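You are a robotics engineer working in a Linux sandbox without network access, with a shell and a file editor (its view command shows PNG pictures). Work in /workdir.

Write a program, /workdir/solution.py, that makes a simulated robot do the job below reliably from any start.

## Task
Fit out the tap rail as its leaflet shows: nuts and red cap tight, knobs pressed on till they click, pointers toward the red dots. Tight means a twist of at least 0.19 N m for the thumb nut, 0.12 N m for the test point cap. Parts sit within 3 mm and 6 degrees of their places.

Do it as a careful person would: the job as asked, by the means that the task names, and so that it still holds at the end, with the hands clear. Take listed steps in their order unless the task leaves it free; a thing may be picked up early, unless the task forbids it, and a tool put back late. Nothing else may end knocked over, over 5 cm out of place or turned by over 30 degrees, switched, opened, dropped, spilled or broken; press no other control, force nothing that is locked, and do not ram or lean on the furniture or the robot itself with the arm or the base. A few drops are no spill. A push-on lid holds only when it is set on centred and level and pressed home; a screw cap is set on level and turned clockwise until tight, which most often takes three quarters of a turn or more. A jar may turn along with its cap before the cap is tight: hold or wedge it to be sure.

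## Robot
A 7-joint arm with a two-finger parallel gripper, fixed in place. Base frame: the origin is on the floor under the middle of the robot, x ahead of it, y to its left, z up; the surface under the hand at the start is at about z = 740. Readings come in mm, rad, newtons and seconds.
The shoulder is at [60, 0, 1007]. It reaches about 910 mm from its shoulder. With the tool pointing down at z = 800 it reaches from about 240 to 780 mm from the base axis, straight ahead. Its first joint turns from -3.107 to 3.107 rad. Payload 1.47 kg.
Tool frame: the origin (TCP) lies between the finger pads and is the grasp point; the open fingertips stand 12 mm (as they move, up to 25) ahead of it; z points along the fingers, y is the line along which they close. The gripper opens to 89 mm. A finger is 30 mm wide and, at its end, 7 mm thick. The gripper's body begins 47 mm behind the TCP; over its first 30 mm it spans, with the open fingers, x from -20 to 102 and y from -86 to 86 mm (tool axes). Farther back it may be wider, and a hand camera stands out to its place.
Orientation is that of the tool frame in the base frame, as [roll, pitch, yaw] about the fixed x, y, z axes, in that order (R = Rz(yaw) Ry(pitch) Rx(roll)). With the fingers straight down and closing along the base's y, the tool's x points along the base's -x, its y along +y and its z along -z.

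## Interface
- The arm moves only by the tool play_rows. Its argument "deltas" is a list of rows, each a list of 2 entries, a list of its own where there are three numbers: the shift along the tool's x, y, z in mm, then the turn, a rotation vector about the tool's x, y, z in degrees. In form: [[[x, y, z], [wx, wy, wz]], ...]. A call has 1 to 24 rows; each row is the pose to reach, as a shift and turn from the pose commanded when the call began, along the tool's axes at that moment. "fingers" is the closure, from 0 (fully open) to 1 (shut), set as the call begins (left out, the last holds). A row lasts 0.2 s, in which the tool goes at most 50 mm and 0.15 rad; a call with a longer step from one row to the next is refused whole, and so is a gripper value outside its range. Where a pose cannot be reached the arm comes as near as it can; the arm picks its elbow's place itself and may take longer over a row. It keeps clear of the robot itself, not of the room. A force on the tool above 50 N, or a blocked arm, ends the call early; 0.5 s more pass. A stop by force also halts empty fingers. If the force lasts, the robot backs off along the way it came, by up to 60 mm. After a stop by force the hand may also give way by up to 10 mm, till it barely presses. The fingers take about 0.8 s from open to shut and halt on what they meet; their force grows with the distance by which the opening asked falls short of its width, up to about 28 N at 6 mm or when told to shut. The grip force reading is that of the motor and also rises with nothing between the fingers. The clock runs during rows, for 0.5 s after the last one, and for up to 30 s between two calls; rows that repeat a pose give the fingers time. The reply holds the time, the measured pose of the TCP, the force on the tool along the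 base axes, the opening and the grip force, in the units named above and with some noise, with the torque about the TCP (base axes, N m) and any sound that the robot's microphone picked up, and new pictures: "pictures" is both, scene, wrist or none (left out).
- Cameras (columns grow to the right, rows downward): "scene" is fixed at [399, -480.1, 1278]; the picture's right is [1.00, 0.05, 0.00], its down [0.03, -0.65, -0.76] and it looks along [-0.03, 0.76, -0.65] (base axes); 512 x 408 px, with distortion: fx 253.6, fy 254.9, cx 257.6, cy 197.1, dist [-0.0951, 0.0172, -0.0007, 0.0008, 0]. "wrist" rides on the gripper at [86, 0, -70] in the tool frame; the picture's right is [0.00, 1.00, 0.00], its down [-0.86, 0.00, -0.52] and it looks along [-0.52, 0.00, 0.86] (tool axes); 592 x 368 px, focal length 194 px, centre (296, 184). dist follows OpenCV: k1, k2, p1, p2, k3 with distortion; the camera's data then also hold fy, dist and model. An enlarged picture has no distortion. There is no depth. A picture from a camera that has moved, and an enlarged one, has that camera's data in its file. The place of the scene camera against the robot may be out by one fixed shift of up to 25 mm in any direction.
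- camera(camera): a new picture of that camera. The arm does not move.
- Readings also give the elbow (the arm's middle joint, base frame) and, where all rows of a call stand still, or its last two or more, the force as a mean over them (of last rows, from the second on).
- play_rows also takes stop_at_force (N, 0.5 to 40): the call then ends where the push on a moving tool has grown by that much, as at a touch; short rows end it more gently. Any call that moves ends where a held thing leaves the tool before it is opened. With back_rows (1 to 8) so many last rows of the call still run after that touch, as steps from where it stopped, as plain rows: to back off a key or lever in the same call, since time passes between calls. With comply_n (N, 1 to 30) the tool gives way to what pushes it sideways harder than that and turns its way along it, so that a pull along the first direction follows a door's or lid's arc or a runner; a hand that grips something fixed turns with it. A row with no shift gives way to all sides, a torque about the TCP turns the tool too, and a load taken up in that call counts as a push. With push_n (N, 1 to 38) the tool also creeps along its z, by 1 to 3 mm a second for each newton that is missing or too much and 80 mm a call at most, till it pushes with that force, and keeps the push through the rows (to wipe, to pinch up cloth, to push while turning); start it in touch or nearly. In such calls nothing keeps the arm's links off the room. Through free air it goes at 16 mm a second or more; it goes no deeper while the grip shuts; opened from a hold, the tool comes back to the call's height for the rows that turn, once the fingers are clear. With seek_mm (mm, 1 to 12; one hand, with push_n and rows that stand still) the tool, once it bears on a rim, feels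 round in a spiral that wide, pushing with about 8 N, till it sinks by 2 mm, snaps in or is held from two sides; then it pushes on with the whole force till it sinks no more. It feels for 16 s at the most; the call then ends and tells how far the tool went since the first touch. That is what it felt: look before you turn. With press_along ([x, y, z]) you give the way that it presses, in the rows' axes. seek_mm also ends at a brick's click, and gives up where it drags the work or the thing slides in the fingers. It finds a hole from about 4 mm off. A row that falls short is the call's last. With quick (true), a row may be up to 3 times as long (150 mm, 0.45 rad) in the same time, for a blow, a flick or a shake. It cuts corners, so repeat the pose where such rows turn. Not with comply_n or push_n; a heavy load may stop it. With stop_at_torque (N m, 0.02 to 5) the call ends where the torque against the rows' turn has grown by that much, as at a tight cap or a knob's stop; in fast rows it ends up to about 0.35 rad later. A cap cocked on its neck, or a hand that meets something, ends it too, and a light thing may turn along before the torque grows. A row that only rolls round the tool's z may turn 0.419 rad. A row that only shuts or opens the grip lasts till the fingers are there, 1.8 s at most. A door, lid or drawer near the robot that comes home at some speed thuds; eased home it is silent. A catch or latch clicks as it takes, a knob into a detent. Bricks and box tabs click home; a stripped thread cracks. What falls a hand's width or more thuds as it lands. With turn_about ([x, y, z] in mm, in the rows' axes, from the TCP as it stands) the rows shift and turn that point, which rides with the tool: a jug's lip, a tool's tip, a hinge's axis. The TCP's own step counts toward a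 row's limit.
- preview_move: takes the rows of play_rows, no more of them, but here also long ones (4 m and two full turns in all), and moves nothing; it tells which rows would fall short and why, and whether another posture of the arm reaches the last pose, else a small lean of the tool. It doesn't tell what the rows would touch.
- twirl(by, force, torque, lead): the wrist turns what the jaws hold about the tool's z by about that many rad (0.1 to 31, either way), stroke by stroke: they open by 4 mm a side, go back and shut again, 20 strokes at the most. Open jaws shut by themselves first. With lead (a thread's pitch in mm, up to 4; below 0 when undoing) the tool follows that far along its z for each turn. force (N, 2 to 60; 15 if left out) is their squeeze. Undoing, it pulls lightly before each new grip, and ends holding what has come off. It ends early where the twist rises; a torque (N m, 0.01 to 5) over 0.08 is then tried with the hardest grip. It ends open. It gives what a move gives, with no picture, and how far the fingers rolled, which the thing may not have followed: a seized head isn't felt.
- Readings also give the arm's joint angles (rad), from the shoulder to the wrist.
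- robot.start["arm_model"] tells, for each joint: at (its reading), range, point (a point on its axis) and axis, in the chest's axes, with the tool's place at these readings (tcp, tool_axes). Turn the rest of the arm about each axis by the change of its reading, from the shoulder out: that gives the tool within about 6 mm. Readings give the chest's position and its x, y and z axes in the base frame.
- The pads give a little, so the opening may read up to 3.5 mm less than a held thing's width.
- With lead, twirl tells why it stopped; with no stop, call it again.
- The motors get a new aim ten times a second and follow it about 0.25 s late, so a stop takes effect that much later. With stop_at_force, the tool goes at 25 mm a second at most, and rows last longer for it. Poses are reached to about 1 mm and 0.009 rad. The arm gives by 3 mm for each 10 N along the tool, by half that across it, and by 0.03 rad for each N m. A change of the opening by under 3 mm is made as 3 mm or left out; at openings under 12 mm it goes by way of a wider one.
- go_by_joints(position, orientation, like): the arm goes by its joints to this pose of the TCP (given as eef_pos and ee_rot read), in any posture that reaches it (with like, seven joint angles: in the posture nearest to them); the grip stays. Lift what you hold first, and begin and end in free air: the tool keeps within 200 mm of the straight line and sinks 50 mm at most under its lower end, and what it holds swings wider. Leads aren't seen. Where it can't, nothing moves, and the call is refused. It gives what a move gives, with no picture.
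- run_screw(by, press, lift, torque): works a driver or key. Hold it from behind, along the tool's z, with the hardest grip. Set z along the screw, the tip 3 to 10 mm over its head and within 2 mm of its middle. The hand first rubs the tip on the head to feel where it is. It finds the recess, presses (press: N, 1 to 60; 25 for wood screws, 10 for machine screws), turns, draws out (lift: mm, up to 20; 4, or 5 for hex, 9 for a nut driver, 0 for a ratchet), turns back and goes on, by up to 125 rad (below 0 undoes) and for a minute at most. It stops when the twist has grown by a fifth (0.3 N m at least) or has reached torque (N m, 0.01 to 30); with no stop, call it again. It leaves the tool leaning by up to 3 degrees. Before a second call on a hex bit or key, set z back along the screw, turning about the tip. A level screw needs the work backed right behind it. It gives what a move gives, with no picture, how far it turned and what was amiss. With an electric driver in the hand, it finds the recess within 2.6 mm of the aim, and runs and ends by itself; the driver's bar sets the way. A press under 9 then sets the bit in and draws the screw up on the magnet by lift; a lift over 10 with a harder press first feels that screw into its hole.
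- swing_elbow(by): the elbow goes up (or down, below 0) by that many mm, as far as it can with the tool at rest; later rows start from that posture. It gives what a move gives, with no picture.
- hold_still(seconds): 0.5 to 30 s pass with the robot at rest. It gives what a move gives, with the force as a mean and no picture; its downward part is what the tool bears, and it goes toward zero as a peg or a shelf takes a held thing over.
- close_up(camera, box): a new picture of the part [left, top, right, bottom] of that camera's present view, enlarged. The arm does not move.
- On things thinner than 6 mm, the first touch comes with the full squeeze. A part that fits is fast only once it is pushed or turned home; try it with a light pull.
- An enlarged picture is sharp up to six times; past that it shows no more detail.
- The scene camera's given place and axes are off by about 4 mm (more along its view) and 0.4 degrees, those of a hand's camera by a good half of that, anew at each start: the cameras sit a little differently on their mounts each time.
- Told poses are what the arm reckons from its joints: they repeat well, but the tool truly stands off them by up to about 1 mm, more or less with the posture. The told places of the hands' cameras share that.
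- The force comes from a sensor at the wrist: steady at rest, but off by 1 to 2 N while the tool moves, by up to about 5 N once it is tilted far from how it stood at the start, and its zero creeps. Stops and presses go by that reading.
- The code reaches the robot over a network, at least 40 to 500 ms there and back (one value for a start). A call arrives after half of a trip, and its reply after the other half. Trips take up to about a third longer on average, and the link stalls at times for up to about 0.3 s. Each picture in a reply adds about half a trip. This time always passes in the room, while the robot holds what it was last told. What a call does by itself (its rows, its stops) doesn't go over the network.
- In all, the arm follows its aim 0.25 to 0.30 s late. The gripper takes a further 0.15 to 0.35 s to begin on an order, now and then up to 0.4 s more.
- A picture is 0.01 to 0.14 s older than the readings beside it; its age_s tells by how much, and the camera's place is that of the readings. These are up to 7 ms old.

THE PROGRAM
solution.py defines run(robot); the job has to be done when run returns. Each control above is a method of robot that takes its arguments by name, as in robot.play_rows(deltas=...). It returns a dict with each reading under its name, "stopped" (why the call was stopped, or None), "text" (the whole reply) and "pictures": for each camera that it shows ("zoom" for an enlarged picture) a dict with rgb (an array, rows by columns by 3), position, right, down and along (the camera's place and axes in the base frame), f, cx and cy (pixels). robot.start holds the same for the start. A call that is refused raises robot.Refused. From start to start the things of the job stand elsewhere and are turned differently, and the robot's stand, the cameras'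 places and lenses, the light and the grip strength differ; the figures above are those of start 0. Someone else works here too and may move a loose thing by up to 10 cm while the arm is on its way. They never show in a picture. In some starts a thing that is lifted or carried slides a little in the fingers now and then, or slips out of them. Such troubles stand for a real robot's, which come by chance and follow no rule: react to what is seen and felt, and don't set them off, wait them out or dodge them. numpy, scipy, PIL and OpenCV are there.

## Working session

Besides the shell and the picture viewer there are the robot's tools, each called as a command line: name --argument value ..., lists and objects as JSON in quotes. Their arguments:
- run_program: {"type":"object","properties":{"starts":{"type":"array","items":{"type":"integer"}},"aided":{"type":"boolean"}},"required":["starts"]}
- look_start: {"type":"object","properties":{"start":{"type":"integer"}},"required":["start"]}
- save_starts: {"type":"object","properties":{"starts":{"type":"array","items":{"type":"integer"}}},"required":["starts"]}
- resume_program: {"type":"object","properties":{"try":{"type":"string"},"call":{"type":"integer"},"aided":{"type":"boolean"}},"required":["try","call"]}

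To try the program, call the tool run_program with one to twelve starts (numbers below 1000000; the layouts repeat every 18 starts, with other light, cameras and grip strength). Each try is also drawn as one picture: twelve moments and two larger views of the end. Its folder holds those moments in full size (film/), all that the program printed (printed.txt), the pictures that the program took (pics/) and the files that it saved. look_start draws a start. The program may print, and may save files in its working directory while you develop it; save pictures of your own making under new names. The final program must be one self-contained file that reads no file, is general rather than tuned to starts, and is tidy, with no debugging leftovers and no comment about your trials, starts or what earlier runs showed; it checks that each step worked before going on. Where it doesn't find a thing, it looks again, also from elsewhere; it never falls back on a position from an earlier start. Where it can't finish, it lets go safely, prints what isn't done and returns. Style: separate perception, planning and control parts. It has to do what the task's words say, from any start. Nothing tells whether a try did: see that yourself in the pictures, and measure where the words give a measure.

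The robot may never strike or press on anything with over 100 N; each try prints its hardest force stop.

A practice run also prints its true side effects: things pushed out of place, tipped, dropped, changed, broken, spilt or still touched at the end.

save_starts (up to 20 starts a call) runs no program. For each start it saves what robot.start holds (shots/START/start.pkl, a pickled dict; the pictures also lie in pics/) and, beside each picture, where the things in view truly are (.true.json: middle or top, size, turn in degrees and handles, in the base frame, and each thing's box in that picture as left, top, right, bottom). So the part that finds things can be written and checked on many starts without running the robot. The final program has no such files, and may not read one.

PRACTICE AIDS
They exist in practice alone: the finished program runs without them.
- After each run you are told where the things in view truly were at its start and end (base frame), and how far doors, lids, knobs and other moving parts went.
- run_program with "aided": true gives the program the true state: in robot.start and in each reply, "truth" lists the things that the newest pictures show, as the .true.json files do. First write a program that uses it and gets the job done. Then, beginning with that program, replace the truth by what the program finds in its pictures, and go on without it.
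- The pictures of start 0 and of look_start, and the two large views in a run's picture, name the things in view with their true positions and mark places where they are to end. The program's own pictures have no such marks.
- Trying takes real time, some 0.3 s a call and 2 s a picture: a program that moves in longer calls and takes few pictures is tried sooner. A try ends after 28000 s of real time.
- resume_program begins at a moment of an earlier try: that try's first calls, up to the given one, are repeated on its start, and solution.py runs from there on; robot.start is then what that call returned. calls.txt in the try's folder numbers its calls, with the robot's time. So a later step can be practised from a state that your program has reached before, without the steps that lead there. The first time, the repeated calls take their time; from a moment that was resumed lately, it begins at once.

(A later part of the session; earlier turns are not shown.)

run_program --starts '[0,2,4,11,12,14,15,17]'

```text
start 0: the program ran to its end; ended at 58 s after 30 calls; force stops 0; side effects: none; picture: runs/010_start0/film.png
truly, at the start (base frame, mm): tap seal middle [527.0, 81.0, 744.0], turned 171.0 degrees; gas tap middle [403.0, 159.0, 776.0], turned 63.0 degrees; spark switch middle [693.0, -119.0, 746.0], turned -149.0 degrees; bezel middle [475.0, -59.0, 744.0], turned -173.0 degrees; tap seal middle [475.0, 177.0, 744.0], turned -173.0 degrees; gas tap middle [558.0, 278.0, 776.0], turned -160.0 degrees; spark switch middle [755.0, -149.0, 746.0], turned -118.0 degrees; bezel middle [507.0, 1.0, 744.0], turned -18.0 degrees; tap seal middle [412.0, 267.0, 744.0], turned 102.0 degrees; gas tap middle [702.0, 264.0, 776.0], turned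 -140.0 degrees; spark switch middle [407.0, 60.0, 746.0], turned -143.0 degrees; bezel middle [515.0, -194.0, 744.0], turned -81.0 degrees; control panel middle [713.0, 55.0, 745.0], turned -88.0 degrees; control knob middle [507.0, -288.0, 753.0], turned 78.0 degrees; control knob middle [704.0, -270.0, 753.0], turned -100.0 degrees; control knob middle [656.0, -211.0, 753.0], turned -20.0 degrees
truly, at the end (base frame, mm): tap seal middle [527.0, 81.0, 744.0], turned 171.0 degrees; gas tap middle [403.0, 159.0, 776.0], turned 63.0 degrees; spark switch middle [693.0, -119.0, 746.0], turned -149.0 degrees; bezel middle [475.0, -59.0, 744.0], turned -173.0 degrees; tap seal middle [475.0, 177.0, 744.0], turned -173.0 degrees; gas tap middle [558.0, 278.0, 776.0], turned -160.0 degrees; spark switch middle [755.0, -149.0, 746.0], turned -118.0 degrees; bezel middle [507.0, 1.0, 744.0], turned -18.0 degrees; tap seal middle [412.0, 267.0, 744.0], turned 102.0 degrees; gas tap middle [702.0, 264.0, 776.0], turned -140.0 degrees; spark switch middle [407.0, 60.0, 746.0], turned -143.0 degrees; bezel middle [515.0, -194.0, 744.0], turned -81.0 degrees; control panel middle [713.0, 55.0, 745.0], turned -88.0 degrees; control knob middle [507.0, -288.0, 753.0], turned 78.0 degrees; control knob middle [704.0, -270.0, 753.0], turned -100.0 degrees; control knob middle [656.0, -211.0, 753.0], turned -20.0 degrees
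rail 0.53 [594.8  14.4 739.9] -90.01 err [0.2  0.   3.73] [-0.02 -0.44  0.38] 0.21

start 2: the program ran to its end; ended at 45 s after 30 calls; force stops 0; side effects: none; picture: runs/010_start2/film.png
truly, at the start (base frame, mm): gas tap middle [401.0, -563.0, 776.0], turned 103.0 degrees; spark switch middle [172.0, -480.0, 746.0], turned -139.0 degrees; bezel middle [312.0, -398.0, 744.0], turned -104.0 degrees; tap seal middle [384.0, -333.0, 744.0], turned 32.0 degrees; gas tap middle [167.0, -346.0, 776.0], turned -49.0 degrees; spark switch middle [-47.0, -695.0, 746.0], turned 143.0 degrees; bezel middle [60.0, -420.0, 744.0], turned 165.0 degrees; tap seal middle [434.0, -635.0, 744.0], turned 168.0 degrees; gas tap middle [486.0, -396.0, 776.0], turned -40.0 degrees; spark switch middle [-126.0, -684.0, 746.0], turned 168.0 degrees; bezel middle [135.0, -417.0, 744.0], turned 84.0 degrees; control panel middle [202.0, -664.0, 745.0], turned 179.0 degrees; control knob middle [-116.0, -623.0, 753.0], turned -33.0 degrees; control knob middle [-147.0, -516.0, 753.0], turned 45.0 degrees; control knob middle [-35.0, -483.0, 753.0], turned 84.0 degrees; thumb nut middle [246.0, -466.0, 747.0], turned -40.0 degrees
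truly, at the end (base frame, mm): tap seal middle [300.0, -460.0, 744.0], turned 41.0 degrees; gas tap middle [401.0, -563.0, 776.0], turned 103.0 degrees; spark switch middle [172.0, -480.0, 746.0], turned -139.0 degrees; bezel middle [312.0, -398.0, 744.0], turned -104.0 degrees; tap seal middle [384.0, -333.0, 744.0], turned 32.0 degrees; gas tap middle [167.0, -346.0, 776.0], turned -49.0 degrees; spark switch middle [-47.0, -695.0, 746.0], turned 143.0 degrees; bezel middle [60.0, -420.0, 744.0], turned 165.0 degrees; tap seal middle [434.0, -635.0, 744.0], turned 168.0 degrees; gas tap middle [486.0, -396.0, 776.0], turned -40.0 degrees; spark switch middle [-126.0, -684.0, 746.0], turned 168.0 degrees; bezel middle [135.0, -417.0, 744.0], turned 84.0 degrees; control panel middle [202.0, -664.0, 745.0], turned 179.0 degrees; control knob middle [-116.0, -623.0, 753.0], turned -33.0 degrees; control knob middle [-147.0, -516.0, 753.0], turned 45.0 degrees; control knob middle [-35.0, -483.0, 753.0], turned 84.0 degrees
rail 0.6 [ 165.4 -541.5  739.9] 179.89 err [0.62 0.02 1.86] [-0.02 -0.53 -0.17] 0.23

start 4: the program ran to its end; ended at 52 s after 30 calls; force stops 0; side effects: none; picture: runs/010_start4/film.png
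truly, at the start (base frame, mm): tap seal middle [153.0, -454.0, 744.0], turned -87.0 degrees; gas tap middle [415.0, -393.0, 776.0], turned -67.0 degrees; spark switch middle [-12.0, -657.0, 746.0], turned 156.0 degrees; bezel middle [40.0, -405.0, 744.0], turned 127.0 degrees; tap seal middle [438.0, -733.0, 744.0], turned -61.0 degrees; gas tap middle [236.0, -484.0, 776.0], turned 39.0 degrees; spark switch middle [-66.0, -695.0, 746.0], turned 154.0 degrees; bezel middle [-23.0, -464.0, 744.0], turned 180.0 degrees; tap seal middle [372.0, -581.0, 744.0], turned -50.0 degrees; gas tap middle [276.0, -378.0, 776.0], turned 19.0 degrees; spark switch middle [-182.0, -413.0, 746.0], turned -168.0 degrees; bezel middle [-85.0, -427.0, 744.0], turned -175.0 degrees; control panel middle [188.0, -660.0, 745.0], turned 173.0 degrees; control knob middle [120.0, -398.0, 753.0], turned -41.0 degrees; control knob middle [-154.0, -526.0, 753.0], turned -50.0 degrees; control knob middle [-170.0, -681.0, 753.0], turned -161.0 degrees
truly, at the end (base frame, mm): tap seal middle [153.0, -454.0, 744.0], turned -87.0 degrees; gas tap middle [415.0, -393.0, 776.0], turned -67.0 degrees; spark switch middle [-12.0, -657.0, 746.0], turned 156.0 degrees; bezel middle [40.0, -405.0, 744.0], turned 127.0 degrees; tap seal middle [438.0, -733.0, 744.0], turned -61.0 degrees; gas tap middle [236.0, -484.0, 776.0], turned 39.0 degrees; spark switch middle [-66.0, -695.0, 746.0], turned 154.0 degrees; bezel middle [-23.0, -464.0, 744.0], turned 180.0 degrees; tap seal middle [372.0, -581.0, 744.0], turned -50.0 degrees; gas tap middle [276.0, -378.0, 776.0], turned 19.0 degrees; spark switch middle [-182.0, -413.0, 746.0], turned -168.0 degrees; bezel middle [-85.0, -427.0, 744.0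], turned -175.0 degrees; control panel middle [188.0, -660.0, 745.0], turned 173.0 degrees; control knob middle [120.0, -398.0, 753.0], turned -41.0 degrees; control knob middle [-154.0, -526.0, 753.0], turned -50.0 degrees; control knob middle [-170.0, -681.0, 753.0], turned -161.0 degrees
rail 0.61 [ 116.5 -543.3  739.3] 179.98 err [-0.01 -0.14  4.1 ] [-0.17 -0.24  0.16] 0.16

start 11: the program ran to its end; ended at 45 s after 30 calls; force stops 0; side effects: none; picture: runs/010_start11/film.png
truly, at the start (base frame, mm): tap seal middle [762.0, 348.0, 744.0], turned 77.0 degrees; gas tap middle [672.0, 388.0, 776.0], turned 126.0 degrees; spark switch middle [697.0, 216.0, 746.0], turned -147.0 degrees; bezel middle [516.0, 85.0, 744.0], turned 91.0 degrees; tap seal middle [692.0, 285.0, 744.0], turned 91.0 degrees; gas tap middle [399.0, 381.0, 776.0], turned -11.0 degrees; spark switch middle [741.0, -132.0, 746.0], turned -85.0 degrees; bezel middle [516.0, 2.0, 744.0], turned -84.0 degrees; tap seal middle [605.0, 375.0, 744.0], turned -176.0 degrees; gas tap middle [490.0, 363.0, 776.0], turned 174.0 degrees; spark switch middle [583.0, -102.0, 746.0], turned 169.0 degrees; bezel middle [506.0, -118.0, 744.0], turned 146.0 degrees; control panel middle [370.0, 200.0, 745.0], turned 118.0 degrees; control knob middle [681.0, 34.0, 753.0], turned -96.0 degrees; control knob middle [649.0, -85.0, 753.0], turned 49.0 degrees; control knob middle [728.0, -37.0, 753.0], turned -101.0 degrees
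truly, at the end (base frame, mm): gas tap middle [672.0, 388.0, 776.0], turned 126.0 degrees; spark switch middle [697.0, 216.0, 746.0], turned -147.0 degrees; bezel middle [516.0, 85.0, 744.0], turned 91.0 degrees; gas tap middle [399.0, 381.0, 776.0], turned -11.0 degrees; spark switch middle [741.0, -132.0, 746.0], turned -85.0 degrees; bezel middle [516.0, 2.0, 744.0], turned -84.0 degrees; tap seal middle [605.0, 375.0, 744.0], turned -176.0 degrees; gas tap middle [490.0, 363.0, 776.0], turned 174.0 degrees; spark switch middle [583.0, -102.0, 746.0], turned 169.0 degrees; bezel middle [506.0, -118.0, 744.0], turned 146.0 degrees; control panel middle [370.0, 200.0, 745.0], turned 118.0 degrees; control knob middle [681.0, 34.0, 753.0], turned -96.0 degrees; control knob middle [649.0, -85.0, 753.0], turned 49.0 degrees; control knob middle [728.0, -37.0, 753.0], turned -101.0 degrees; thumb nut middle [604.0, 434.0, 747.0], turned -80.0 degrees; thumb nut middle [492.0, 257.0, 747.0], turned 93.0 degrees
rail 0.61 [593.9 164.  740.1] -90.17 err [ 0.51  0.1  -1.13] [-0.11 -0.01 -0.26] 0.16

start 12: the program ran to its end; ended at 52 s after 30 calls; force stops 0; side effects: none; picture: runs/010_start12/film.png
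truly, at the start (base frame, mm): tap seal middle [176.0, -446.0, 744.0], turned -65.0 degrees; gas tap middle [175.0, -346.0, 776.0], turned 40.0 degrees; spark switch middle [-29.0, -407.0, 746.0], turned 57.0 degrees; bezel middle [-180.0, -664.0, 744.0], turned 113.0 degrees; tap seal middle [215.0, -421.0, 744.0], turned -158.0 degrees; gas tap middle [131.0, -483.0, 776.0], turned -173.0 degrees; spark switch middle [-194.0, -443.0, 746.0], turned -104.0 degrees; bezel middle [98.0, -391.0, 744.0], turned 1.0 degrees; tap seal middle [146.0, -612.0, 744.0], turned -118.0 degrees; gas tap middle [249.0, -575.0, 776.0], turned 119.0 degrees; spark switch middle [-75.0, -470.0, 746.0], turned 164.0 degrees; bezel middle [16.0, -321.0, 744.0], turned -139.0 degrees; control panel middle [39.0, -678.0, 745.0], turned -178.0 degrees; control knob middle [-295.0, -439.0, 753.0], turned -32.0 degrees; control knob middle [-296.0, -618.0, 753.0], turned -70.0 degrees; control knob middle [-256.0, -514.0, 753.0], turned 161.0 degrees
truly, at the end (base frame, mm): tap seal middle [176.0, -446.0, 744.0], turned -65.0 degrees; gas tap middle [175.0, -346.0, 776.0], turned 40.0 degrees; spark switch middle [-29.0, -407.0, 746.0], turned 57.0 degrees; bezel middle [-180.0, -664.0, 744.0], turned 113.0 degrees; tap seal middle [215.0, -421.0, 744.0], turned -158.0 degrees; gas tap middle [131.0, -483.0, 776.0], turned -173.0 degrees; spark switch middle [-194.0, -443.0, 746.0], turned -104.0 degrees; bezel middle [98.0, -391.0, 744.0], turned 1.0 degrees; tap seal middle [146.0, -612.0, 744.0], turned -118.0 degrees; gas tap middle [249.0, -575.0, 776.0], turned 119.0 degrees; spark switch middle [-75.0, -470.0, 746.0], turned 164.0 degrees; bezel middle [16.0, -321.0, 744.0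], turned -139.0 degrees; control panel middle [39.0, -678.0, 745.0], turned -178.0 degrees; control knob middle [-295.0, -439.0, 753.0], turned -32.0 degrees; control knob middle [-296.0, -618.0, 753.0], turned -70.0 degrees; control knob middle [-256.0, -514.0, 753.0], turned 161.0 degrees
rail 0.6 [  15.7 -541.1  740.6] 179.9 err [-3.89 -1.09 -1.65] [-0.01 -0.73  0.25] 0.17

start 14: the program ran to its end; ended at 51 s after 30 calls; force stops 0; side effects: none; picture: runs/010_start14/film.png
truly, at the start (base frame, mm): tap seal middle [582.0, 278.0, 744.0], turned 85.0 degrees; gas tap middle [455.0, 159.0, 776.0], turned 68.0 degrees; spark switch middle [556.0, -163.0, 746.0], turned 85.0 degrees; bezel middle [495.0, 40.0, 744.0], turned 88.0 degrees; tap seal middle [573.0, 43.0, 744.0], turned -43.0 degrees; gas tap middle [732.0, 258.0, 776.0], turned -113.0 degrees; spark switch middle [733.0, -188.0, 746.0], turned 88.0 degrees; bezel middle [549.0, -78.0, 744.0], turned -36.0 degrees; tap seal middle [365.0, 96.0, 744.0], turned -32.0 degrees; gas tap middle [663.0, 217.0, 776.0], turned -30.0 degrees; spark switch middle [571.0, -224.0, 746.0], turned 151.0 degrees; bezel middle [653.0, -232.0, 744.0], turned 76.0 degrees; control panel middle [790.0, 53.0, 745.0], turned -89.0 degrees; control knob middle [790.0, -146.0, 753.0], turned -19.0 degrees; control knob middle [538.0, -296.0, 753.0], turned -156.0 degrees; control knob middle [780.0, -259.0, 753.0], turned -31.0 degrees
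truly, at the end (base frame, mm): tap seal middle [582.0, 278.0, 744.0], turned 85.0 degrees; gas tap middle [455.0, 159.0, 776.0], turned 68.0 degrees; spark switch middle [556.0, -163.0, 746.0], turned 85.0 degrees; bezel middle [495.0, 40.0, 744.0], turned 88.0 degrees; tap seal middle [573.0, 43.0, 744.0], turned -43.0 degrees; gas tap middle [732.0, 258.0, 776.0], turned -113.0 degrees; spark switch middle [733.0, -188.0, 746.0], turned 88.0 degrees; bezel middle [549.0, -78.0, 744.0], turned -36.0 degrees; tap seal middle [365.0, 96.0, 744.0], turned -32.0 degrees; gas tap middle [663.0, 217.0, 776.0], turned -30.0 degrees; spark switch middle [571.0, -224.0, 746.0], turned 151.0 degrees; bezel middle [653.0, -232.0, 744.0], turned 76.0 degrees; control panel middle [790.0, 53.0, 745.0], turned -89.0 degrees; control knob middle [790.0, -146.0, 753.0], turned -19.0 degrees; control knob middle [538.0, -296.0, 753.0], turned -156.0 degrees; control knob middle [780.0, -259.0, 753.0], turned -31.0 degrees
rail 0.55 [643.7  16.  739.7] -89.9 err [-0.12  3.43 -1.17] [-0.2  -0.31 -0.38] 0.12

start 15: the program ran to its end; ended at 54 s after 30 calls; force stops 0; side effects: none; picture: runs/010_start15/film.png
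truly, at the start (base frame, mm): tap seal middle [491.0, 282.0, 744.0], turned 79.0 degrees; gas tap middle [514.0, 176.0, 776.0], turned 86.0 degrees; spark switch middle [721.0, 5.0, 746.0], turned -14.0 degrees; bezel middle [459.0, 62.0, 744.0], turned -94.0 degrees; tap seal middle [399.0, 302.0, 744.0], turned 23.0 degrees; gas tap middle [675.0, 391.0, 776.0], turned -46.0 degrees; spark switch middle [756.0, -74.0, 746.0], turned -100.0 degrees; bezel middle [526.0, 53.0, 744.0], turned 131.0 degrees; tap seal middle [519.0, 129.0, 744.0], turned 39.0 degrees; gas tap middle [487.0, 377.0, 776.0], turned -48.0 degrees; spark switch middle [506.0, -141.0, 746.0], turned -90.0 degrees; bezel middle [475.0, -27.0, 744.0], turned 55.0 degrees; control panel middle [705.0, 191.0, 745.0], turned -93.0 degrees; control knob middle [615.0, -143.0, 753.0], turned -10.0 degrees; control knob middle [666.0, -58.0, 753.0], turned -159.0 degrees; control knob middle [730.0, -138.0, 753.0], turned 126.0 degrees
truly, at the end (base frame, mm): tap seal middle [491.0, 282.0, 744.0], turned 79.0 degrees; gas tap middle [514.0, 176.0, 776.0], turned 86.0 degrees; spark switch middle [721.0, 5.0, 746.0], turned -14.0 degrees; bezel middle [459.0, 62.0, 744.0], turned -94.0 degrees; tap seal middle [399.0, 302.0, 744.0], turned 23.0 degrees; gas tap middle [675.0, 391.0, 776.0], turned -46.0 degrees; spark switch middle [756.0, -74.0, 746.0], turned -100.0 degrees; bezel middle [526.0, 53.0, 744.0], turned 131.0 degrees; tap seal middle [519.0, 129.0, 744.0], turned 39.0 degrees; gas tap middle [487.0, 377.0, 776.0], turned -48.0 degrees; spark switch middle [506.0, -141.0, 746.0], turned -90.0 degrees; bezel middle [475.0, -27.0, 744.0], turned 55.0 degrees; control panel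 middle [705.0, 191.0, 745.0], turned -93.0 degrees; control knob middle [615.0, -143.0, 753.0], turned -10.0 degrees; control knob middle [666.0, -58.0, 753.0], turned -159.0 degrees; control knob middle [730.0, -138.0, 753.0], turned 126.0 degrees
rail 0.59 [594.4 163.9 742.2] -90.08 err [-0.55 -1.14 -2.17] [ 0.67 -0.21  0.08] 0.11

start 17: the program ran to its end; ended at 41 s after 28 calls; force stops 0; side effects: none; picture: runs/010_start17/film.png
truly, at the start (base frame, mm): tap seal middle [695.0, 341.0, 744.0], turned 97.0 degrees; gas tap middle [520.0, 67.0, 776.0], turned 142.0 degrees; spark switch middle [553.0, 148.0, 746.0], turned -105.0 degrees; bezel middle [575.0, -95.0, 744.0], turned -6.0 degrees; tap seal middle [573.0, 76.0, 744.0], turned -170.0 degrees; gas tap middle [502.0, 252.0, 776.0], turned -164.0 degrees; spark switch middle [790.0, -125.0, 746.0], turned -138.0 degrees; bezel middle [522.0, -21.0, 744.0], turned 116.0 degrees; tap seal middle [555.0, 274.0, 744.0], turned -28.0 degrees; gas tap middle [789.0, 346.0, 776.0], turned 120.0 degrees; spark switch middle [532.0, -173.0, 746.0], turned -2.0 degrees; bezel middle [515.0, -103.0, 744.0], turned 82.0 degrees; control panel middle [758.0, 171.0, 745.0], turned -91.0 degrees; control knob middle [623.0, -159.0, 753.0], turned 92.0 degrees; control knob middle [724.0, -97.0, 753.0], turned 70.0 degrees; control knob middle [691.0, -156.0, 753.0], turned -80.0 degrees
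truly, at the end (base frame, mm): tap seal middle [695.0, 341.0, 744.0], turned 97.0 degrees; gas tap middle [520.0, 67.0, 776.0], turned 142.0 degrees; spark switch middle [553.0, 148.0, 746.0], turned -105.0 degrees; bezel middle [575.0, -95.0, 744.0], turned -6.0 degrees; tap seal middle [573.0, 76.0, 744.0], turned -170.0 degrees; gas tap middle [502.0, 252.0, 776.0], turned -164.0 degrees; spark switch middle [790.0, -125.0, 746.0], turned -138.0 degrees; bezel middle [522.0, -21.0, 744.0], turned 116.0 degrees; tap seal middle [555.0, 274.0, 744.0], turned -28.0 degrees; gas tap middle [789.0, 346.0, 776.0], turned 120.0 degrees; spark switch middle [532.0, -173.0, 746.0], turned -2.0 degrees; bezel middle [515.0, -103.0, 744.0], turned 82.0 degrees; control panel middle [758.0, 171.0, 745.0], turned -91.0 degrees; control knob middle [623.0, -159.0, 753.0], turned 92.0 degrees; control knob middle [724.0, -97.0, 753.0], turned 70.0 degrees; control knob middle [691.0, -156.0, 753.0], turned -80.0 degrees
no cal 1
rail 0.59 [641.7 115.2 739.5] -89.98 err [2.7  0.29 2.36] [-0.37  0.35 -0.29] 0.09
```

```bash
cd /workdir && ls && cat src/00_head.py src/10_solids.py src/12_things.py
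```

```text
core.py
dev.py
lib0.py
lib1.py
mkcore
mont.py
pics
py
runs
shots
solution.py
src
start0
tmp
"""Fits out the tap rail as its leaflet shows.

Order: red cap, three seals, three taps, three spark switches, the control
panel, two thumb nuts, three bezels, three knobs.

The file has five parts: geometry, the shapes of the things, perception,
planning and control.  Lengths are in mm, angles in rad, forces in N.
"""
from dataclasses import dataclass, field

import cv2
import numpy as np
from scipy.optimize import least_squares
from scipy.spatial.transform import Rotation

# =============================================================================
# Geometry
# =============================================================================

UP = np.array([0.0, 0.0, 1.0])
DEG = np.pi / 180


def unit(v):
    return v / np.maximum(np.linalg.norm(v, axis=-1, keepdims=True), 1e-9)


def wrap(angle, period=2 * np.pi):
    return (angle + period / 2) % period - period / 2


def turn(rotvec):
    return cv2.Rodrigues(np.array(rotvec, float))[0]


def rotvec_of(matrix):
    return Rotation.from_matrix(matrix).as_rotvec()


def heading(angle):
    return np.array([np.cos(angle), np.sin(angle), 0.0])


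class Pose:
    """A rigid placement: origin p, axes in the columns of R."""

    def __init__(self, p=(0, 0, 0), R=None):
        self.p = np.array(p, float)
        self.R = np.eye(3) if R is None else np.array(R, float)

    @staticmethod
    def upright(p, yaw=0.0):
        return Pose(p, turn(UP * yaw))

    def __matmul__(self, other):
        return Pose(self.p + self.R @ other.p, self.R @ other.R)

    def inverse(self):
        return Pose(-self.R.T @ self.p, self.R.T)

    def to_world(self, points):
        return np.asarray(points, float) @ self.R.T + self.p

    def to_local(self, points):
        return (np.asarray(points, float) - self.p) @ self.R

    def shifted(self, shift):
        return Pose(self.p + shift, self.R)

    def raised(self, height):
        return self.shifted(UP * height)

    @property
    def yaw(self):
        return np.arctan2(self.R[1, 0], self.R[0, 0])

    @property
    def tilt(self):
        return np.arccos(np.clip(self.R[2, 2], -1, 1))


# =============================================================================
# Shapes
# =============================================================================


def polyline_samples(corners, step):
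    """Points and tangents along an open polyline, leaving out its corners."""
    points, tangents = [], []
    for a, b in zip(corners[:-1], corners[1:]):
        n = max(1, int(round(np.linalg.norm(b - a) / step)))
        points.append(a + np.outer((np.arange(n) + 0.5) / n, b - a))
        tangents.append(np.tile(unit(b - a), (n, 1)))
    return np.vstack(points), np.vstack(tangents)


def circle_samples(radius, z, step):
    n = max(12, int(2 * np.pi * radius / step))
    t = np.arange(n) * 2 * np.pi / n
    c, s = np.cos(t), np.sin(t)
    return np.c_[radius * c, radius * s, np.full(n, z)], np.c_[-s, c, np.zeros(n)]


def joined(samples):
    return tuple(np.vstack(x) for x in zip(*samples))


class Lathe:
    """A turned solid.  outer and bore list (radius, z) with z rising."""

    def __init__(self, outer, bore=None, at=Pose(), smooth=()):
        self.outer, self.at = np.array(outer, float), at
        self.bore = None if bore is None else np.array(bore, float)
        rims = [rim for i, rim in enumerate(outer) if i not in smooth] + list(bore or [])
        self.rims = [rim for rim in rims if rim[0] > 0]

    def edges(self, eye, step):
        found = [circle_samples(r, z, step) for r, z in self.rims]
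        distance, bearing = np.hypot(*eye[:2]), np.arctan2(eye[1], eye[0])
        for (r0, z0), (r1, z1) in zip(self.outer[:-1], self.outer[1:]):
            if z1 - z0 < 2:
                continue
            grazing = (r0 + (r1 - r0) * (eye[2] - z0) / (z1 - z0)) / max(distance, 1e-6)
            for side in (-1, 1) if abs(grazing) < 1 else ():
                out = heading(bearing + side * np.arccos(grazing))
                found.append(polyline_samples([out * r0 + UP * z0, out * r1 + UP * z1], step))
        return joined(found)

    def holds(self, points, skin):
        r, z = np.hypot(points[..., 0], points[..., 1]), points[..., 2]
        inside = (z > self.outer[0, 1] + skin) & (z < self.outer[-1, 1] - skin)
        inside &= r < np.interp(z, self.outer[:, 1], self.outer[:, 0]) - skin
        if self.bore is not None:
            inside &= r > np.interp(z, self.bore[:, 1], self.bore[:, 0], -1, -1) + skin
        return inside


class Prism:
    """A convex outline (counter-clockwise) drawn out from z0 to z1."""

    def __init__(self, outline, z0, z1, at=Pose()):
        self.outline, self.z0, self.z1, self.at = np.array(outline, float), z0, z1, at
        sides = unit(np.roll(self.outline, -1, 0) - self.outline)
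        self.normals = np.c_[sides[:, 1], -sides[:, 0]]
        self.offsets = (self.normals * self.outline).sum(1)

    def edges(self, eye, step):
        ring = np.vstack([self.outline, self.outline[:1]])
        found = [polyline_samples(np.c_[ring, np.full(len(ring), z)], step) for z in (self.z0, self.z1)]
        if self.z1 - self.z0 > 2:
            found += [polyline_samples(np.array([[x, y, self.z0], [x, y, self.z1]]), step)
                      for x, y in self.outline]
        return joined(found)

    def holds(self, points, skin):
        inside = (points[..., 2] > self.z0 + skin) & (points[..., 2] < self.z1 - skin)
        return inside & (points[..., :2] @ self.normals.T < self.offsets - skin).all(-1)


class Mark:
    """A closed outline printed on a face: it shows, and hides nothing."""

    def __init__(self, outline, z, at=Pose()):
        ring = np.array(list(outline) + [outline[0]], float)
        self.ring, self.at = np.c_[ring, np.full(len(ring), z)], at

    def edges(self, eye, step):
        return polyline_samples(self.ring, step)

    def holds(self, points, skin):
        return np.zeros(points.shape[:-1], bool)


def rectangle(x0, x1, y0, y1):
    return [(x0, y0), (x1, y0), (x1, y1), (x0, y1)]


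def polygon(radius, sides, phase=0.0, x=0.0, y=0.0):
    t = phase + np.arange(sides) * 2 * np.pi / sides
    return list(zip(x + radius * np.cos(t), y + radius * np.sin(t)))


def box(x0, x1, y0, y1, z0, z1, at=Pose()):
    return Prism(rectangle(x0, x1, y0, y1), z0, z1, at)


class Shape:
    """A thing made of solids, each at its place in the thing's frame."""

    RAY_STEPS = np.r_[0.5, 1, 1.5, 2.2, 3:20:1.5, 20:90:3.0]

    def __init__(self, solids, step=1.2):
        self.solids, self.step = solids, step

    def holds(self, points, skin=0.0):
        inside = np.zeros(points.shape[:-1], bool)
        for solid in self.solids:
            inside |= solid.holds(solid.at.to_local(points), skin)
        return inside

    def hides(self, points, eye, skin=0.15):
        rays = points[:, None] + unit(eye - points)[:, None] * self.RAY_STEPS[:, None]
        return self.holds(rays, skin).any(1)

    def visible_edges(self, eye, coarseness=1.0):
        """Points on the edges that the eye sees, and their tangents."""
        found = []
        for solid in self.solids:
            points, tangents = solid.edges(solid.at.to_local(eye), self.step * coarseness)
            found.append((solid.at.to_world(points), tangents @ solid.at.R.T))
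        points, tangents = joined(found)
        seen = ~self.hides(points, eye)
        return points[seen], tangents[seen]


# The rail's frame: origin on the bench under the middle nipple, x toward the
# test point, y toward the forks.  A part's frame: origin in the middle of its
# foot, axes as the rail's once the part is fitted.

TAP_XS = (-70.0, 0.0, 70.0)
POST_XS = (-112.0, 122.0)
TEST_POINT_X = 178.0
BOARD = box(-175, 205, -35, 52.5, 0, 10)
TUBE = box(-160, 194, -11.5, 11.5, 10, 32)
ALONG_Y = turn([-np.pi / 2, 0, 0])


def nipple(x):
    return [Lathe([(4.35, 32), (4.35, 49.6), (3.0, 51.3)], [(2.05, 51.3)], Pose([x, 0, 0]))]


def fork(x):
    return [box(x - 11, x + 11, 30, 36, 10, 52.5), box(x - 11, x - 5.3, 30, 36, 52.5, 66),
            box(x + 5.3, x + 11, 30, 36, 52.5, 66)]


def post(x):
    return [Prism(polygon(7.55, 6, np.pi / 6), 32, 77.7, Pose([x, 0, 0])),
            Lathe([(2.85, 77.7), (2.85, 91.4), (2.05, 92.2)], at=Pose([x, 0, 0]))]


def test_point(x):
    return [Prism(polygon(10.2, 6, np.pi / 6), 32, 41, Pose([x, 0, 0])),
            Lathe([(4.9, 41), (4.9, 49.2), (3.95, 50.2)], at=Pose([x, 0, 0]))]


RAIL = Shape([BOARD, TUBE, *test_point(TEST_POINT_X), *post(POST_XS[0]), *post(POST_XS[1]),
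              *(solid for x in TAP_XS for solid in nipple(x) + fork(x))], step=2.5)
RAIL_PINS = Shape([*test_point(TEST_POINT_X), *post(POST_XS[0]), *post(POST_XS[1]),
                   *(solid for x in TAP_XS for solid in nipple(x))], step=0.8)

CAP = Shape([Lathe([(11.6, 0.1), (11.6, 14.4), (10.8, 15.2)], smooth=[1])], 0.8)
SEAL = Shape([Lathe([(9, 0.4), (9, 7.3), (8.4, 8)], [(4.85, 0), (4.85, 7.35), (5.5, 8)])], 0.7)
TAP = Shape([Lathe([(11.7, 0), (11.7, 12.3)]), box(-11.6, 11.6, -12.5, 12.5, 12.3, 25.5),
             Lathe([(3.9, 25.5), (3.9, 70.9), (2.5, 72.3)]),
             Prism(polygon(7, 6, np.pi / 6), 12.5, 22.6, Pose([0, 0, 18.1], ALONG_Y)),
             Lathe([(4.35, 22.6), (4.35, 40.6)], [(2.2, 40.6)], Pose([0, 0, 18.1], ALONG_Y))])
SWITCH = Shape([box(-15.35, 15.35, -12.85, 12.85, 3.9, 12.85), Mark(polygon(4.65, 20), 12.85),
                box(-15.35, -13.4, -12.85, 12.85, 0, 3.9), box(13.4, 15.35, -12.85, 12.85, 0, 3.9)], 0.9)
PANEL = Shape([box(-130, 140, -27, 27, 8, 10.5), box(-130, 140, -27, -25, 0, 8), box(-130, 140, 25, 27, 0, 8),
               *(Mark(polygon(5.65, 20, 0, x), 10.5) for x in TAP_XS),
               *(Mark(polygon(3.7, 16, 0, x), 10.5) for x in POST_XS),
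               *(Mark(polygon(3.0, 12, 0, x, 23.35), 10.5) for x in TAP_XS)], 4.0)
NUT = Shape([Lathe([(7.5, 0), (7.5, 5.4), (13, 5.41), (13, 13.35), (12.35, 14)],
                   [(3.3, 0), (3.3, 13.35), (3.95, 14)])], 0.8)
BEZEL = Shape([Lathe([(18.5, 0.8), (18.5, 6.8), (17.5, 8)], [(4.6, 0), (4.6, 6.8), (5.45, 8)])], 1.0)
KNOB_BODY = Shape([Lathe([(17, 0.2), (17, 24.1), (15.2, 25.3)], smooth=[2])], 1.0)
KNOB = Shape(KNOB_BODY.solids + [Mark(rectangle(-1.45, 1.45, 0.8, 15.2), 26)], 1.0)
```

```bash
cd /workdir && cat src/20_view.py src/24_rail.py
```

```text
# =============================================================================
# Perception
# =============================================================================


class View:
    """A picture with the pose of its camera (x right, y down, z along the view)."""

    def __init__(self, picture, mount_error=Pose()):
        self.rgb = np.asarray(picture["rgb"])
        self.told = Pose(picture["position"],
                         Rotation.from_matrix(np.c_[picture["right"], picture["down"], picture["along"]]).as_matrix())
        self.camera = self.told @ mount_error
        self.f = picture["f"]
        self.centre = np.array([picture["cx"], picture["cy"]]) - 0.5
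        self.size = np.array(self.rgb.shape[1::-1])
        self._edges = None

    def project(self, points):
        local = self.camera.to_local(points)
        return self.centre + self.f * local[..., :2] / np.maximum(local[..., 2:], 1.0)

    def shows(self, pixels, border=3):
        return ((pixels > border) & (pixels < self.size - 1 - border)).all(-1)

    def on_level(self, pixels, z):
        """Where the rays through these pixels meet the level z."""
        flat = (np.asarray(pixels, float) - self.centre) / self.f
        rays = np.concatenate([flat, np.ones(flat.shape[:-1] + (1,))], -1) @ self.camera.R.T
        return self.camera.p + rays * (z - self.camera.p[2]) / np.minimum(rays[..., 2:], -1e-3)

    def colours(self, points):
        smooth = cv2.GaussianBlur(self.rgb.astype(np.float32), (0, 0), 1.2)
        return sample(smooth, self.project(points))

    @property
    def edges(self):
        if self._edges is None:
            self._edges = EdgeMap(self.rgb)
        return self._edges


def sample(image, pixels):
    """Bilinear samples of an image at pixels of any shape."""
    shape = pixels.shape[:-1]
    flat = pixels.reshape(-1, 2).astype(np.float32)
    padded = np.resize(flat, (-(-len(flat) // 1024) * 1024, 2)).reshape(-1, 1024, 2)
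    values = cv2.remap(image, padded, None, cv2.INTER_LINEAR, borderMode=cv2.BORDER_REPLICATE)
    return values.reshape((-1,) + image.shape[2:])[:len(flat)].reshape(shape + image.shape[2:])


class EdgeMap:
    """Colour gradients of a picture, in units of its grain."""

    BINS = 12
    CLEAR = 4.0

    def __init__(self, rgb):
        image = cv2.GaussianBlur(np.sqrt(rgb.astype(np.float32) + 6), (0, 0), 1.1)
        self.gx = cv2.Sobel(image, cv2.CV_32F, 1, 0)
        self.gy = cv2.Sobel(image, cv2.CV_32F, 0, 1)
        grain = np.percentile(np.sqrt((self.gx ** 2 + self.gy ** 2).sum(2)), 40) + 0.1
        self.gx /= grain
        self.gy /= grain
        self._maps = {}

    def strength(self, across, along):
        """0 to 1: how clearly a gradient marks an edge that runs the expected way."""
        clear = np.maximum(across - 2 * along, 0)
        return clear / (clear + self.CLEAR ** 2)

    def crossings(self, pixels, normals, reach, keep=5):
        """The edges met along each normal: their offsets in pixels and their strengths."""
        offsets = np.arange(-reach - 1, reach + 1.1, 0.5)
        tangents = np.c_[-normals[:, 1], normals[:, 0]]
        line = pixels[:, None] + normals[:, None] * offsets[:, None]
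        strip = line[:, :, None] + tangents[:, None, None] * np.array([-2.0, 0, 2])[:, None]
        gx, gy = sample(self.gx, strip).mean(2), sample(self.gy, strip).mean(2)
        nx, ny = normals[:, 0, None, None], normals[:, 1, None, None]
        across = ((gx * nx + gy * ny) ** 2).sum(2)
        along = ((gy * nx - gx * ny) ** 2).sum(2)
        before, here, after = across[:, :-2], across[:, 1:-1], across[:, 2:]
        weight = self.strength(here, along[:, 1:-1]) * ((here > before) & (here >= after))
        where = offsets[1:-1] + 0.25 * (after - before) / np.maximum(2 * here - before - after, 1e-6)
        best = np.argsort(-weight, 1)[:, :keep]
        return np.take_along_axis(where, best, 1), np.take_along_axis(weight, best, 1)

    def by_direction(self, blur):
        """One map of nearby edge strength for each direction of the normal."""
        if blur not in self._maps:
            maps = []
            disc = cv2.getStructuringElement(cv2.MORPH_ELLIPSE, (2 * blur - 1, 2 * blur - 1))
            for angle in np.arange(self.BINS) * np.pi / self.BINS:
                c, s = np.float32(np.cos(angle)), np.float32(np.sin(angle))
                plain = self.strength(((self.gx * c + self.gy * s) ** 2).sum(2),
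                                      ((self.gy * c - self.gx * s) ** 2).sum(2))
                maps.append(cv2.GaussianBlur(cv2.dilate(plain, disc), (0, 0), 0.7 * blur))
            self._maps[blur] = np.pad(np.array(maps), ((0, 0), (1, 1), (1, 1)))
        return self._maps[blur]


def outline_in(view, shape, pose, screen=None, coarseness=1.0):
    """A shape's visible edge points (in its frame), their pixels and the normals there.

    screen is a (shape, pose) that may stand between the camera and the thing.
    """
    points, tangents = shape.visible_edges(pose.to_local(view.camera.p), coarseness)
    world = pose.to_world(points)
    pixels = view.project(world)
    along = unit(view.project(pose.to_world(points + 0.1 * tangents)) - pixels)
    keep = view.shows(pixels)
    if screen is not None:
        keep &= ~screen[0].hides(screen[1].to_local(world), screen[1].to_local(view.camera.p), -0.5)
    return points[keep], pixels[keep], np.c_[-along[:, 1], along[:, 0]][keep]


def search(view, shape, poses, shifts, screen=None):
    """Tries each pose with each shift.  Returns (score, pose) of each pose's best shift, best first."""
    spacing = np.sort(np.linalg.norm(shifts - shifts[len(shifts) // 2], axis=1))[min(1, len(shifts) - 1)]
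    scale = view.f / np.linalg.norm(poses[0].p - view.camera.p)
    maps = view.edges.by_direction(int(np.clip(round(0.5 * spacing * scale), 1, 6)))
    results = []
    for pose in poses:
        points, _, normals = outline_in(view, shape, pose, screen, 1.5)
        if len(points) < 12:
            continue
        bins = np.round(np.arctan2(normals[:, 1], normals[:, 0]) / np.pi * EdgeMap.BINS).astype(int)
        pixels = view.project(pose.to_world(points) + shifts[:, None])
        u, v = np.moveaxis(np.clip(np.round(pixels).astype(int) + 1, 0, view.size + 1), -1, 0)
        scores = maps[bins % EdgeMap.BINS, v, u].mean(1)
        results.append((scores.max(), pose.shifted(shifts[scores.argmax()])))
    return sorted(results, key=lambda result: -result[0])


def grid(first, second, reach, step):
    """Shifts that fill a square spanned by two directions."""
    n = int(np.ceil(reach / step))
    a, b = np.meshgrid(*[np.arange(-n, n + 1) * step] * 2)
    return np.outer(a.ravel(), first) + np.outer(b.ravel(), second)


def refine(views, shape, pose, slack, axes=np.eye(3), prior=None, screen=None, blur=3.0):
    """Pulls a shape's edges onto those in the views.  Returns (share of edges matched, pose).

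    slack gives the spread about prior for three shifts (mm) and three turns (rad) along axes.
    """
    prior = prior or pose
    slack = np.maximum(slack, 1e-5)
    matched = 0.0
    for widths in (np.geomspace(blur, 1.5, 5), np.geomspace(1.5, 0.9, 5)):
        data = []
        for view in views:
            points, pixels, normals = outline_in(view, shape, pose, screen)
            if len(points):
                data.append((view, points, pixels, normals,
                             *view.edges.crossings(pixels, normals, np.ceil(2.5 * widths[0]))))
        if not data:
            return 0.0, pose
        for width in widths:
            off_prior = np.r_[axes.T @ (pose.p - prior.p), axes.T @ rotvec_of(pose.R @ prior.R.T)]
            stiffness, pull, hits = np.diag(slack ** -2.0), -off_prior / slack ** 2, []
            for view, points, pixels, normals, offsets, strengths in data:
                world = pose.to_world(points)
                now = view.project(world)
                gaps = offsets - ((now - pixels) * normals).sum(1)[:, None]
                near = strengths * np.exp(-0.5 * (gaps / width) ** 2)
                share = near / (near.sum(1, keepdims=True) + 0.25)
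                nudges = [np.broadcast_to(a, world.shape) for a in axes.T]
                nudges += [np.cross(a, world - pose.p) for a in axes.T]
                jacobian = np.stack([((view.project(world + 1e-3 * n) - now) * normals).sum(1)
                                     for n in nudges], 1) / 1e-3
                trust = 0.15 / width ** 2
                stiffness = stiffness + trust * jacobian.T @ (jacobian * share.sum(1)[:, None])
                pull = pull + trust * jacobian.T @ (share * gaps).sum(1)
                hits.append((strengths * np.exp(-0.5 * (gaps / 1.5) ** 2)).max(1))
            step = np.linalg.solve(stiffness, pull)
            pose = Pose(pose.p + axes @ step[:3], turn(axes @ step[3:]) @ pose.R)
            matched = np.concatenate(hits).mean()
    return matched, pose


class Plan:
    """A square grid of cells over the bench, in the axes of a pose."""

    def __init__(self, frame, xs, ys, cell):
        self.frame, self.cell, self.corner = frame, cell, np.array([xs[0], ys[0]], float)
        x, y = np.meshgrid(np.arange(*xs, cell), np.arange(*ys, cell))
        self.points = frame.to_world(np.stack([x, y, np.zeros_like(x)], -1))

    def picture(self, view, height=0.0):
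        """The view as it falls on the level at this height, and where it covers the grid."""
        points = self.points + UP * height
        pixels = view.project(points)
        covered = view.shows(pixels) & (view.camera.to_local(points)[..., 2] > 10)
        fine = self.cell * view.f / abs(view.camera.p[2] - points[0, 0, 2])
        smooth = cv2.GaussianBlur(view.rgb.astype(np.float32), (0, 0), max(0.6, 0.35 * fine))
        return sample(smooth, pixels), covered


def tints(rgb):
    """Log brightness, redness (red over green) and yellowness (green over blue)."""
    red, green, blue = np.moveaxis(np.log(rgb + 4.0), -1, 0)
    return (red + green + blue) / 3, red - green, green - blue


def guess_rails(view, bench_z, count=3):
    """Likely poses of the rail: long dark boards with bare wood on both sides."""
    plan = Plan(Pose([0, 0, bench_z]), (-950, 950), (-950, 950), 6.0)
    rgb, covered = plan.picture(view, 10)
    light, red, yellow = tints(rgb)
    wood = ((red > 0.18) & (red < 0.5) & (yellow > 0.3) & (yellow < 0.85) & covered).astype(np.float32)
    around = cv2.blur(light * wood, (41, 41)) / (cv2.blur(wood, (41, 41)) + 1e-3)
    dark = np.clip((around - light) / 0.4, 0, 1) * covered
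    u, v = np.meshgrid(*[np.arange(-36, 37) * plan.cell] * 2)
    found = []
    for yaw in np.arange(0, 180, 4) * DEG:
        along, across = u * np.cos(yaw) + v * np.sin(yaw), v * np.cos(yaw) - u * np.sin(yaw)

        def mean(image, inside):
            return cv2.filter2D(image.astype(np.float32), -1, (inside / inside.sum()).astype(np.float32))

        long = abs(along) < 190
        score = mean(dark, long & (abs(across) < 44)) - mean(dark, (abs(along) < 215) & (abs(across) < 70)) * 0.8
        for side in (-1, 1):
            score *= np.maximum(mean(wood * (1 - dark), long & (abs(side * across - 62) < 14)), 0) ** 0.5
        best = np.unravel_index(score.argmax(), score.shape)
        found.append((score[best], plan.points[best], yaw))
    guesses = []
    for score, middle, yaw in sorted(found, key=lambda f: -f[0]):
        if len(guesses) < count and all(np.linalg.norm(middle - g.p) > 80 for g in guesses):
            guesses.append(Pose.upright(middle, yaw))
    return guesses


def fit_rail(view, guess):
    """The rail's pose from a view from above, given a rough guess of its middle.  Returns (score, pose)."""
    board_middle = np.append(BOARD.outline.mean(0), 0)
    poses = [Pose.upright(guess.p - turn(UP * yaw) @ board_middle, yaw)
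             for flip in (0, np.pi) for yaw in guess.yaw + flip + np.arange(-8, 9, 2) * DEG]
    results = search(view, RAIL, poses, grid(heading(guess.yaw), heading(guess.yaw + np.pi / 2), 70, 4))
    if not results:
        return 0.0, guess
    fits = [refine([view], RAIL, pose, np.array([8, 8, 3, 0, 0, 0.1]), blur=4) for _, pose in results[:3]]
    return max(fits, key=lambda fit: fit[0])


def calibrate(views, rail):
    """Finds how the camera sits off its told place, from the nipples seen from several sides.

    Returns the camera's error, the rail's pose and the misfit that is left (mm).
    """
    sightings = []
    for view in views:
        across = view.camera.R
        results = search(view, RAIL, [rail], grid(across[:, 0], across[:, 1], 12, 1.0))
        if not results:
            continue
        _, seen = refine([view], RAIL, results[0][1], np.array([2, 2, 3, 0.005, 0.005, 0.01]), across, blur=4)
        for x in TAP_XS:
            tip = np.array([x, 0, 51.3])
            if view.shows(view.project(seen.to_world(tip)), 25):
                score, pose = refine([view], Shape(nipple(x), 0.6), seen, np.array([1, 1, 0, 0, 0, 0]), across)
                if score > 0.35:
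                    sightings.append((view, tip, view.project(pose.to_world(tip))))
    if len(sightings) < 8:
        return Pose(), rail, np.inf
    spread = np.array([2.5] * 3 + [0.005] * 3 + [10, 10, 10, 0.001, 0.001, 0.05])

    def unpack(values):
        v = values * spread
        return Pose(v[:3], turn(v[3:6])), Pose(rail.p + v[6:9], turn(v[9:]) @ rail.R)

    def misfits(values):
        error, pose = unpack(values)
        gaps = []
        for view, tip, pixel in sightings:
            local = (view.told @ error).to_local(pose.to_world(tip))
            gaps.append(local[:2] - (pixel - view.centre) / view.f * local[2])
        return np.r_[np.ravel(gaps) / 0.2, values]

    best = least_squares(misfits, np.zeros(12), loss="soft_l1", f_scale=1.5)
    error, pose = unpack(best.x)
    return error, Pose.upright(pose.p, pose.yaw), 0.2 * np.percentile(abs(best.fun[:-12]), 75)
```

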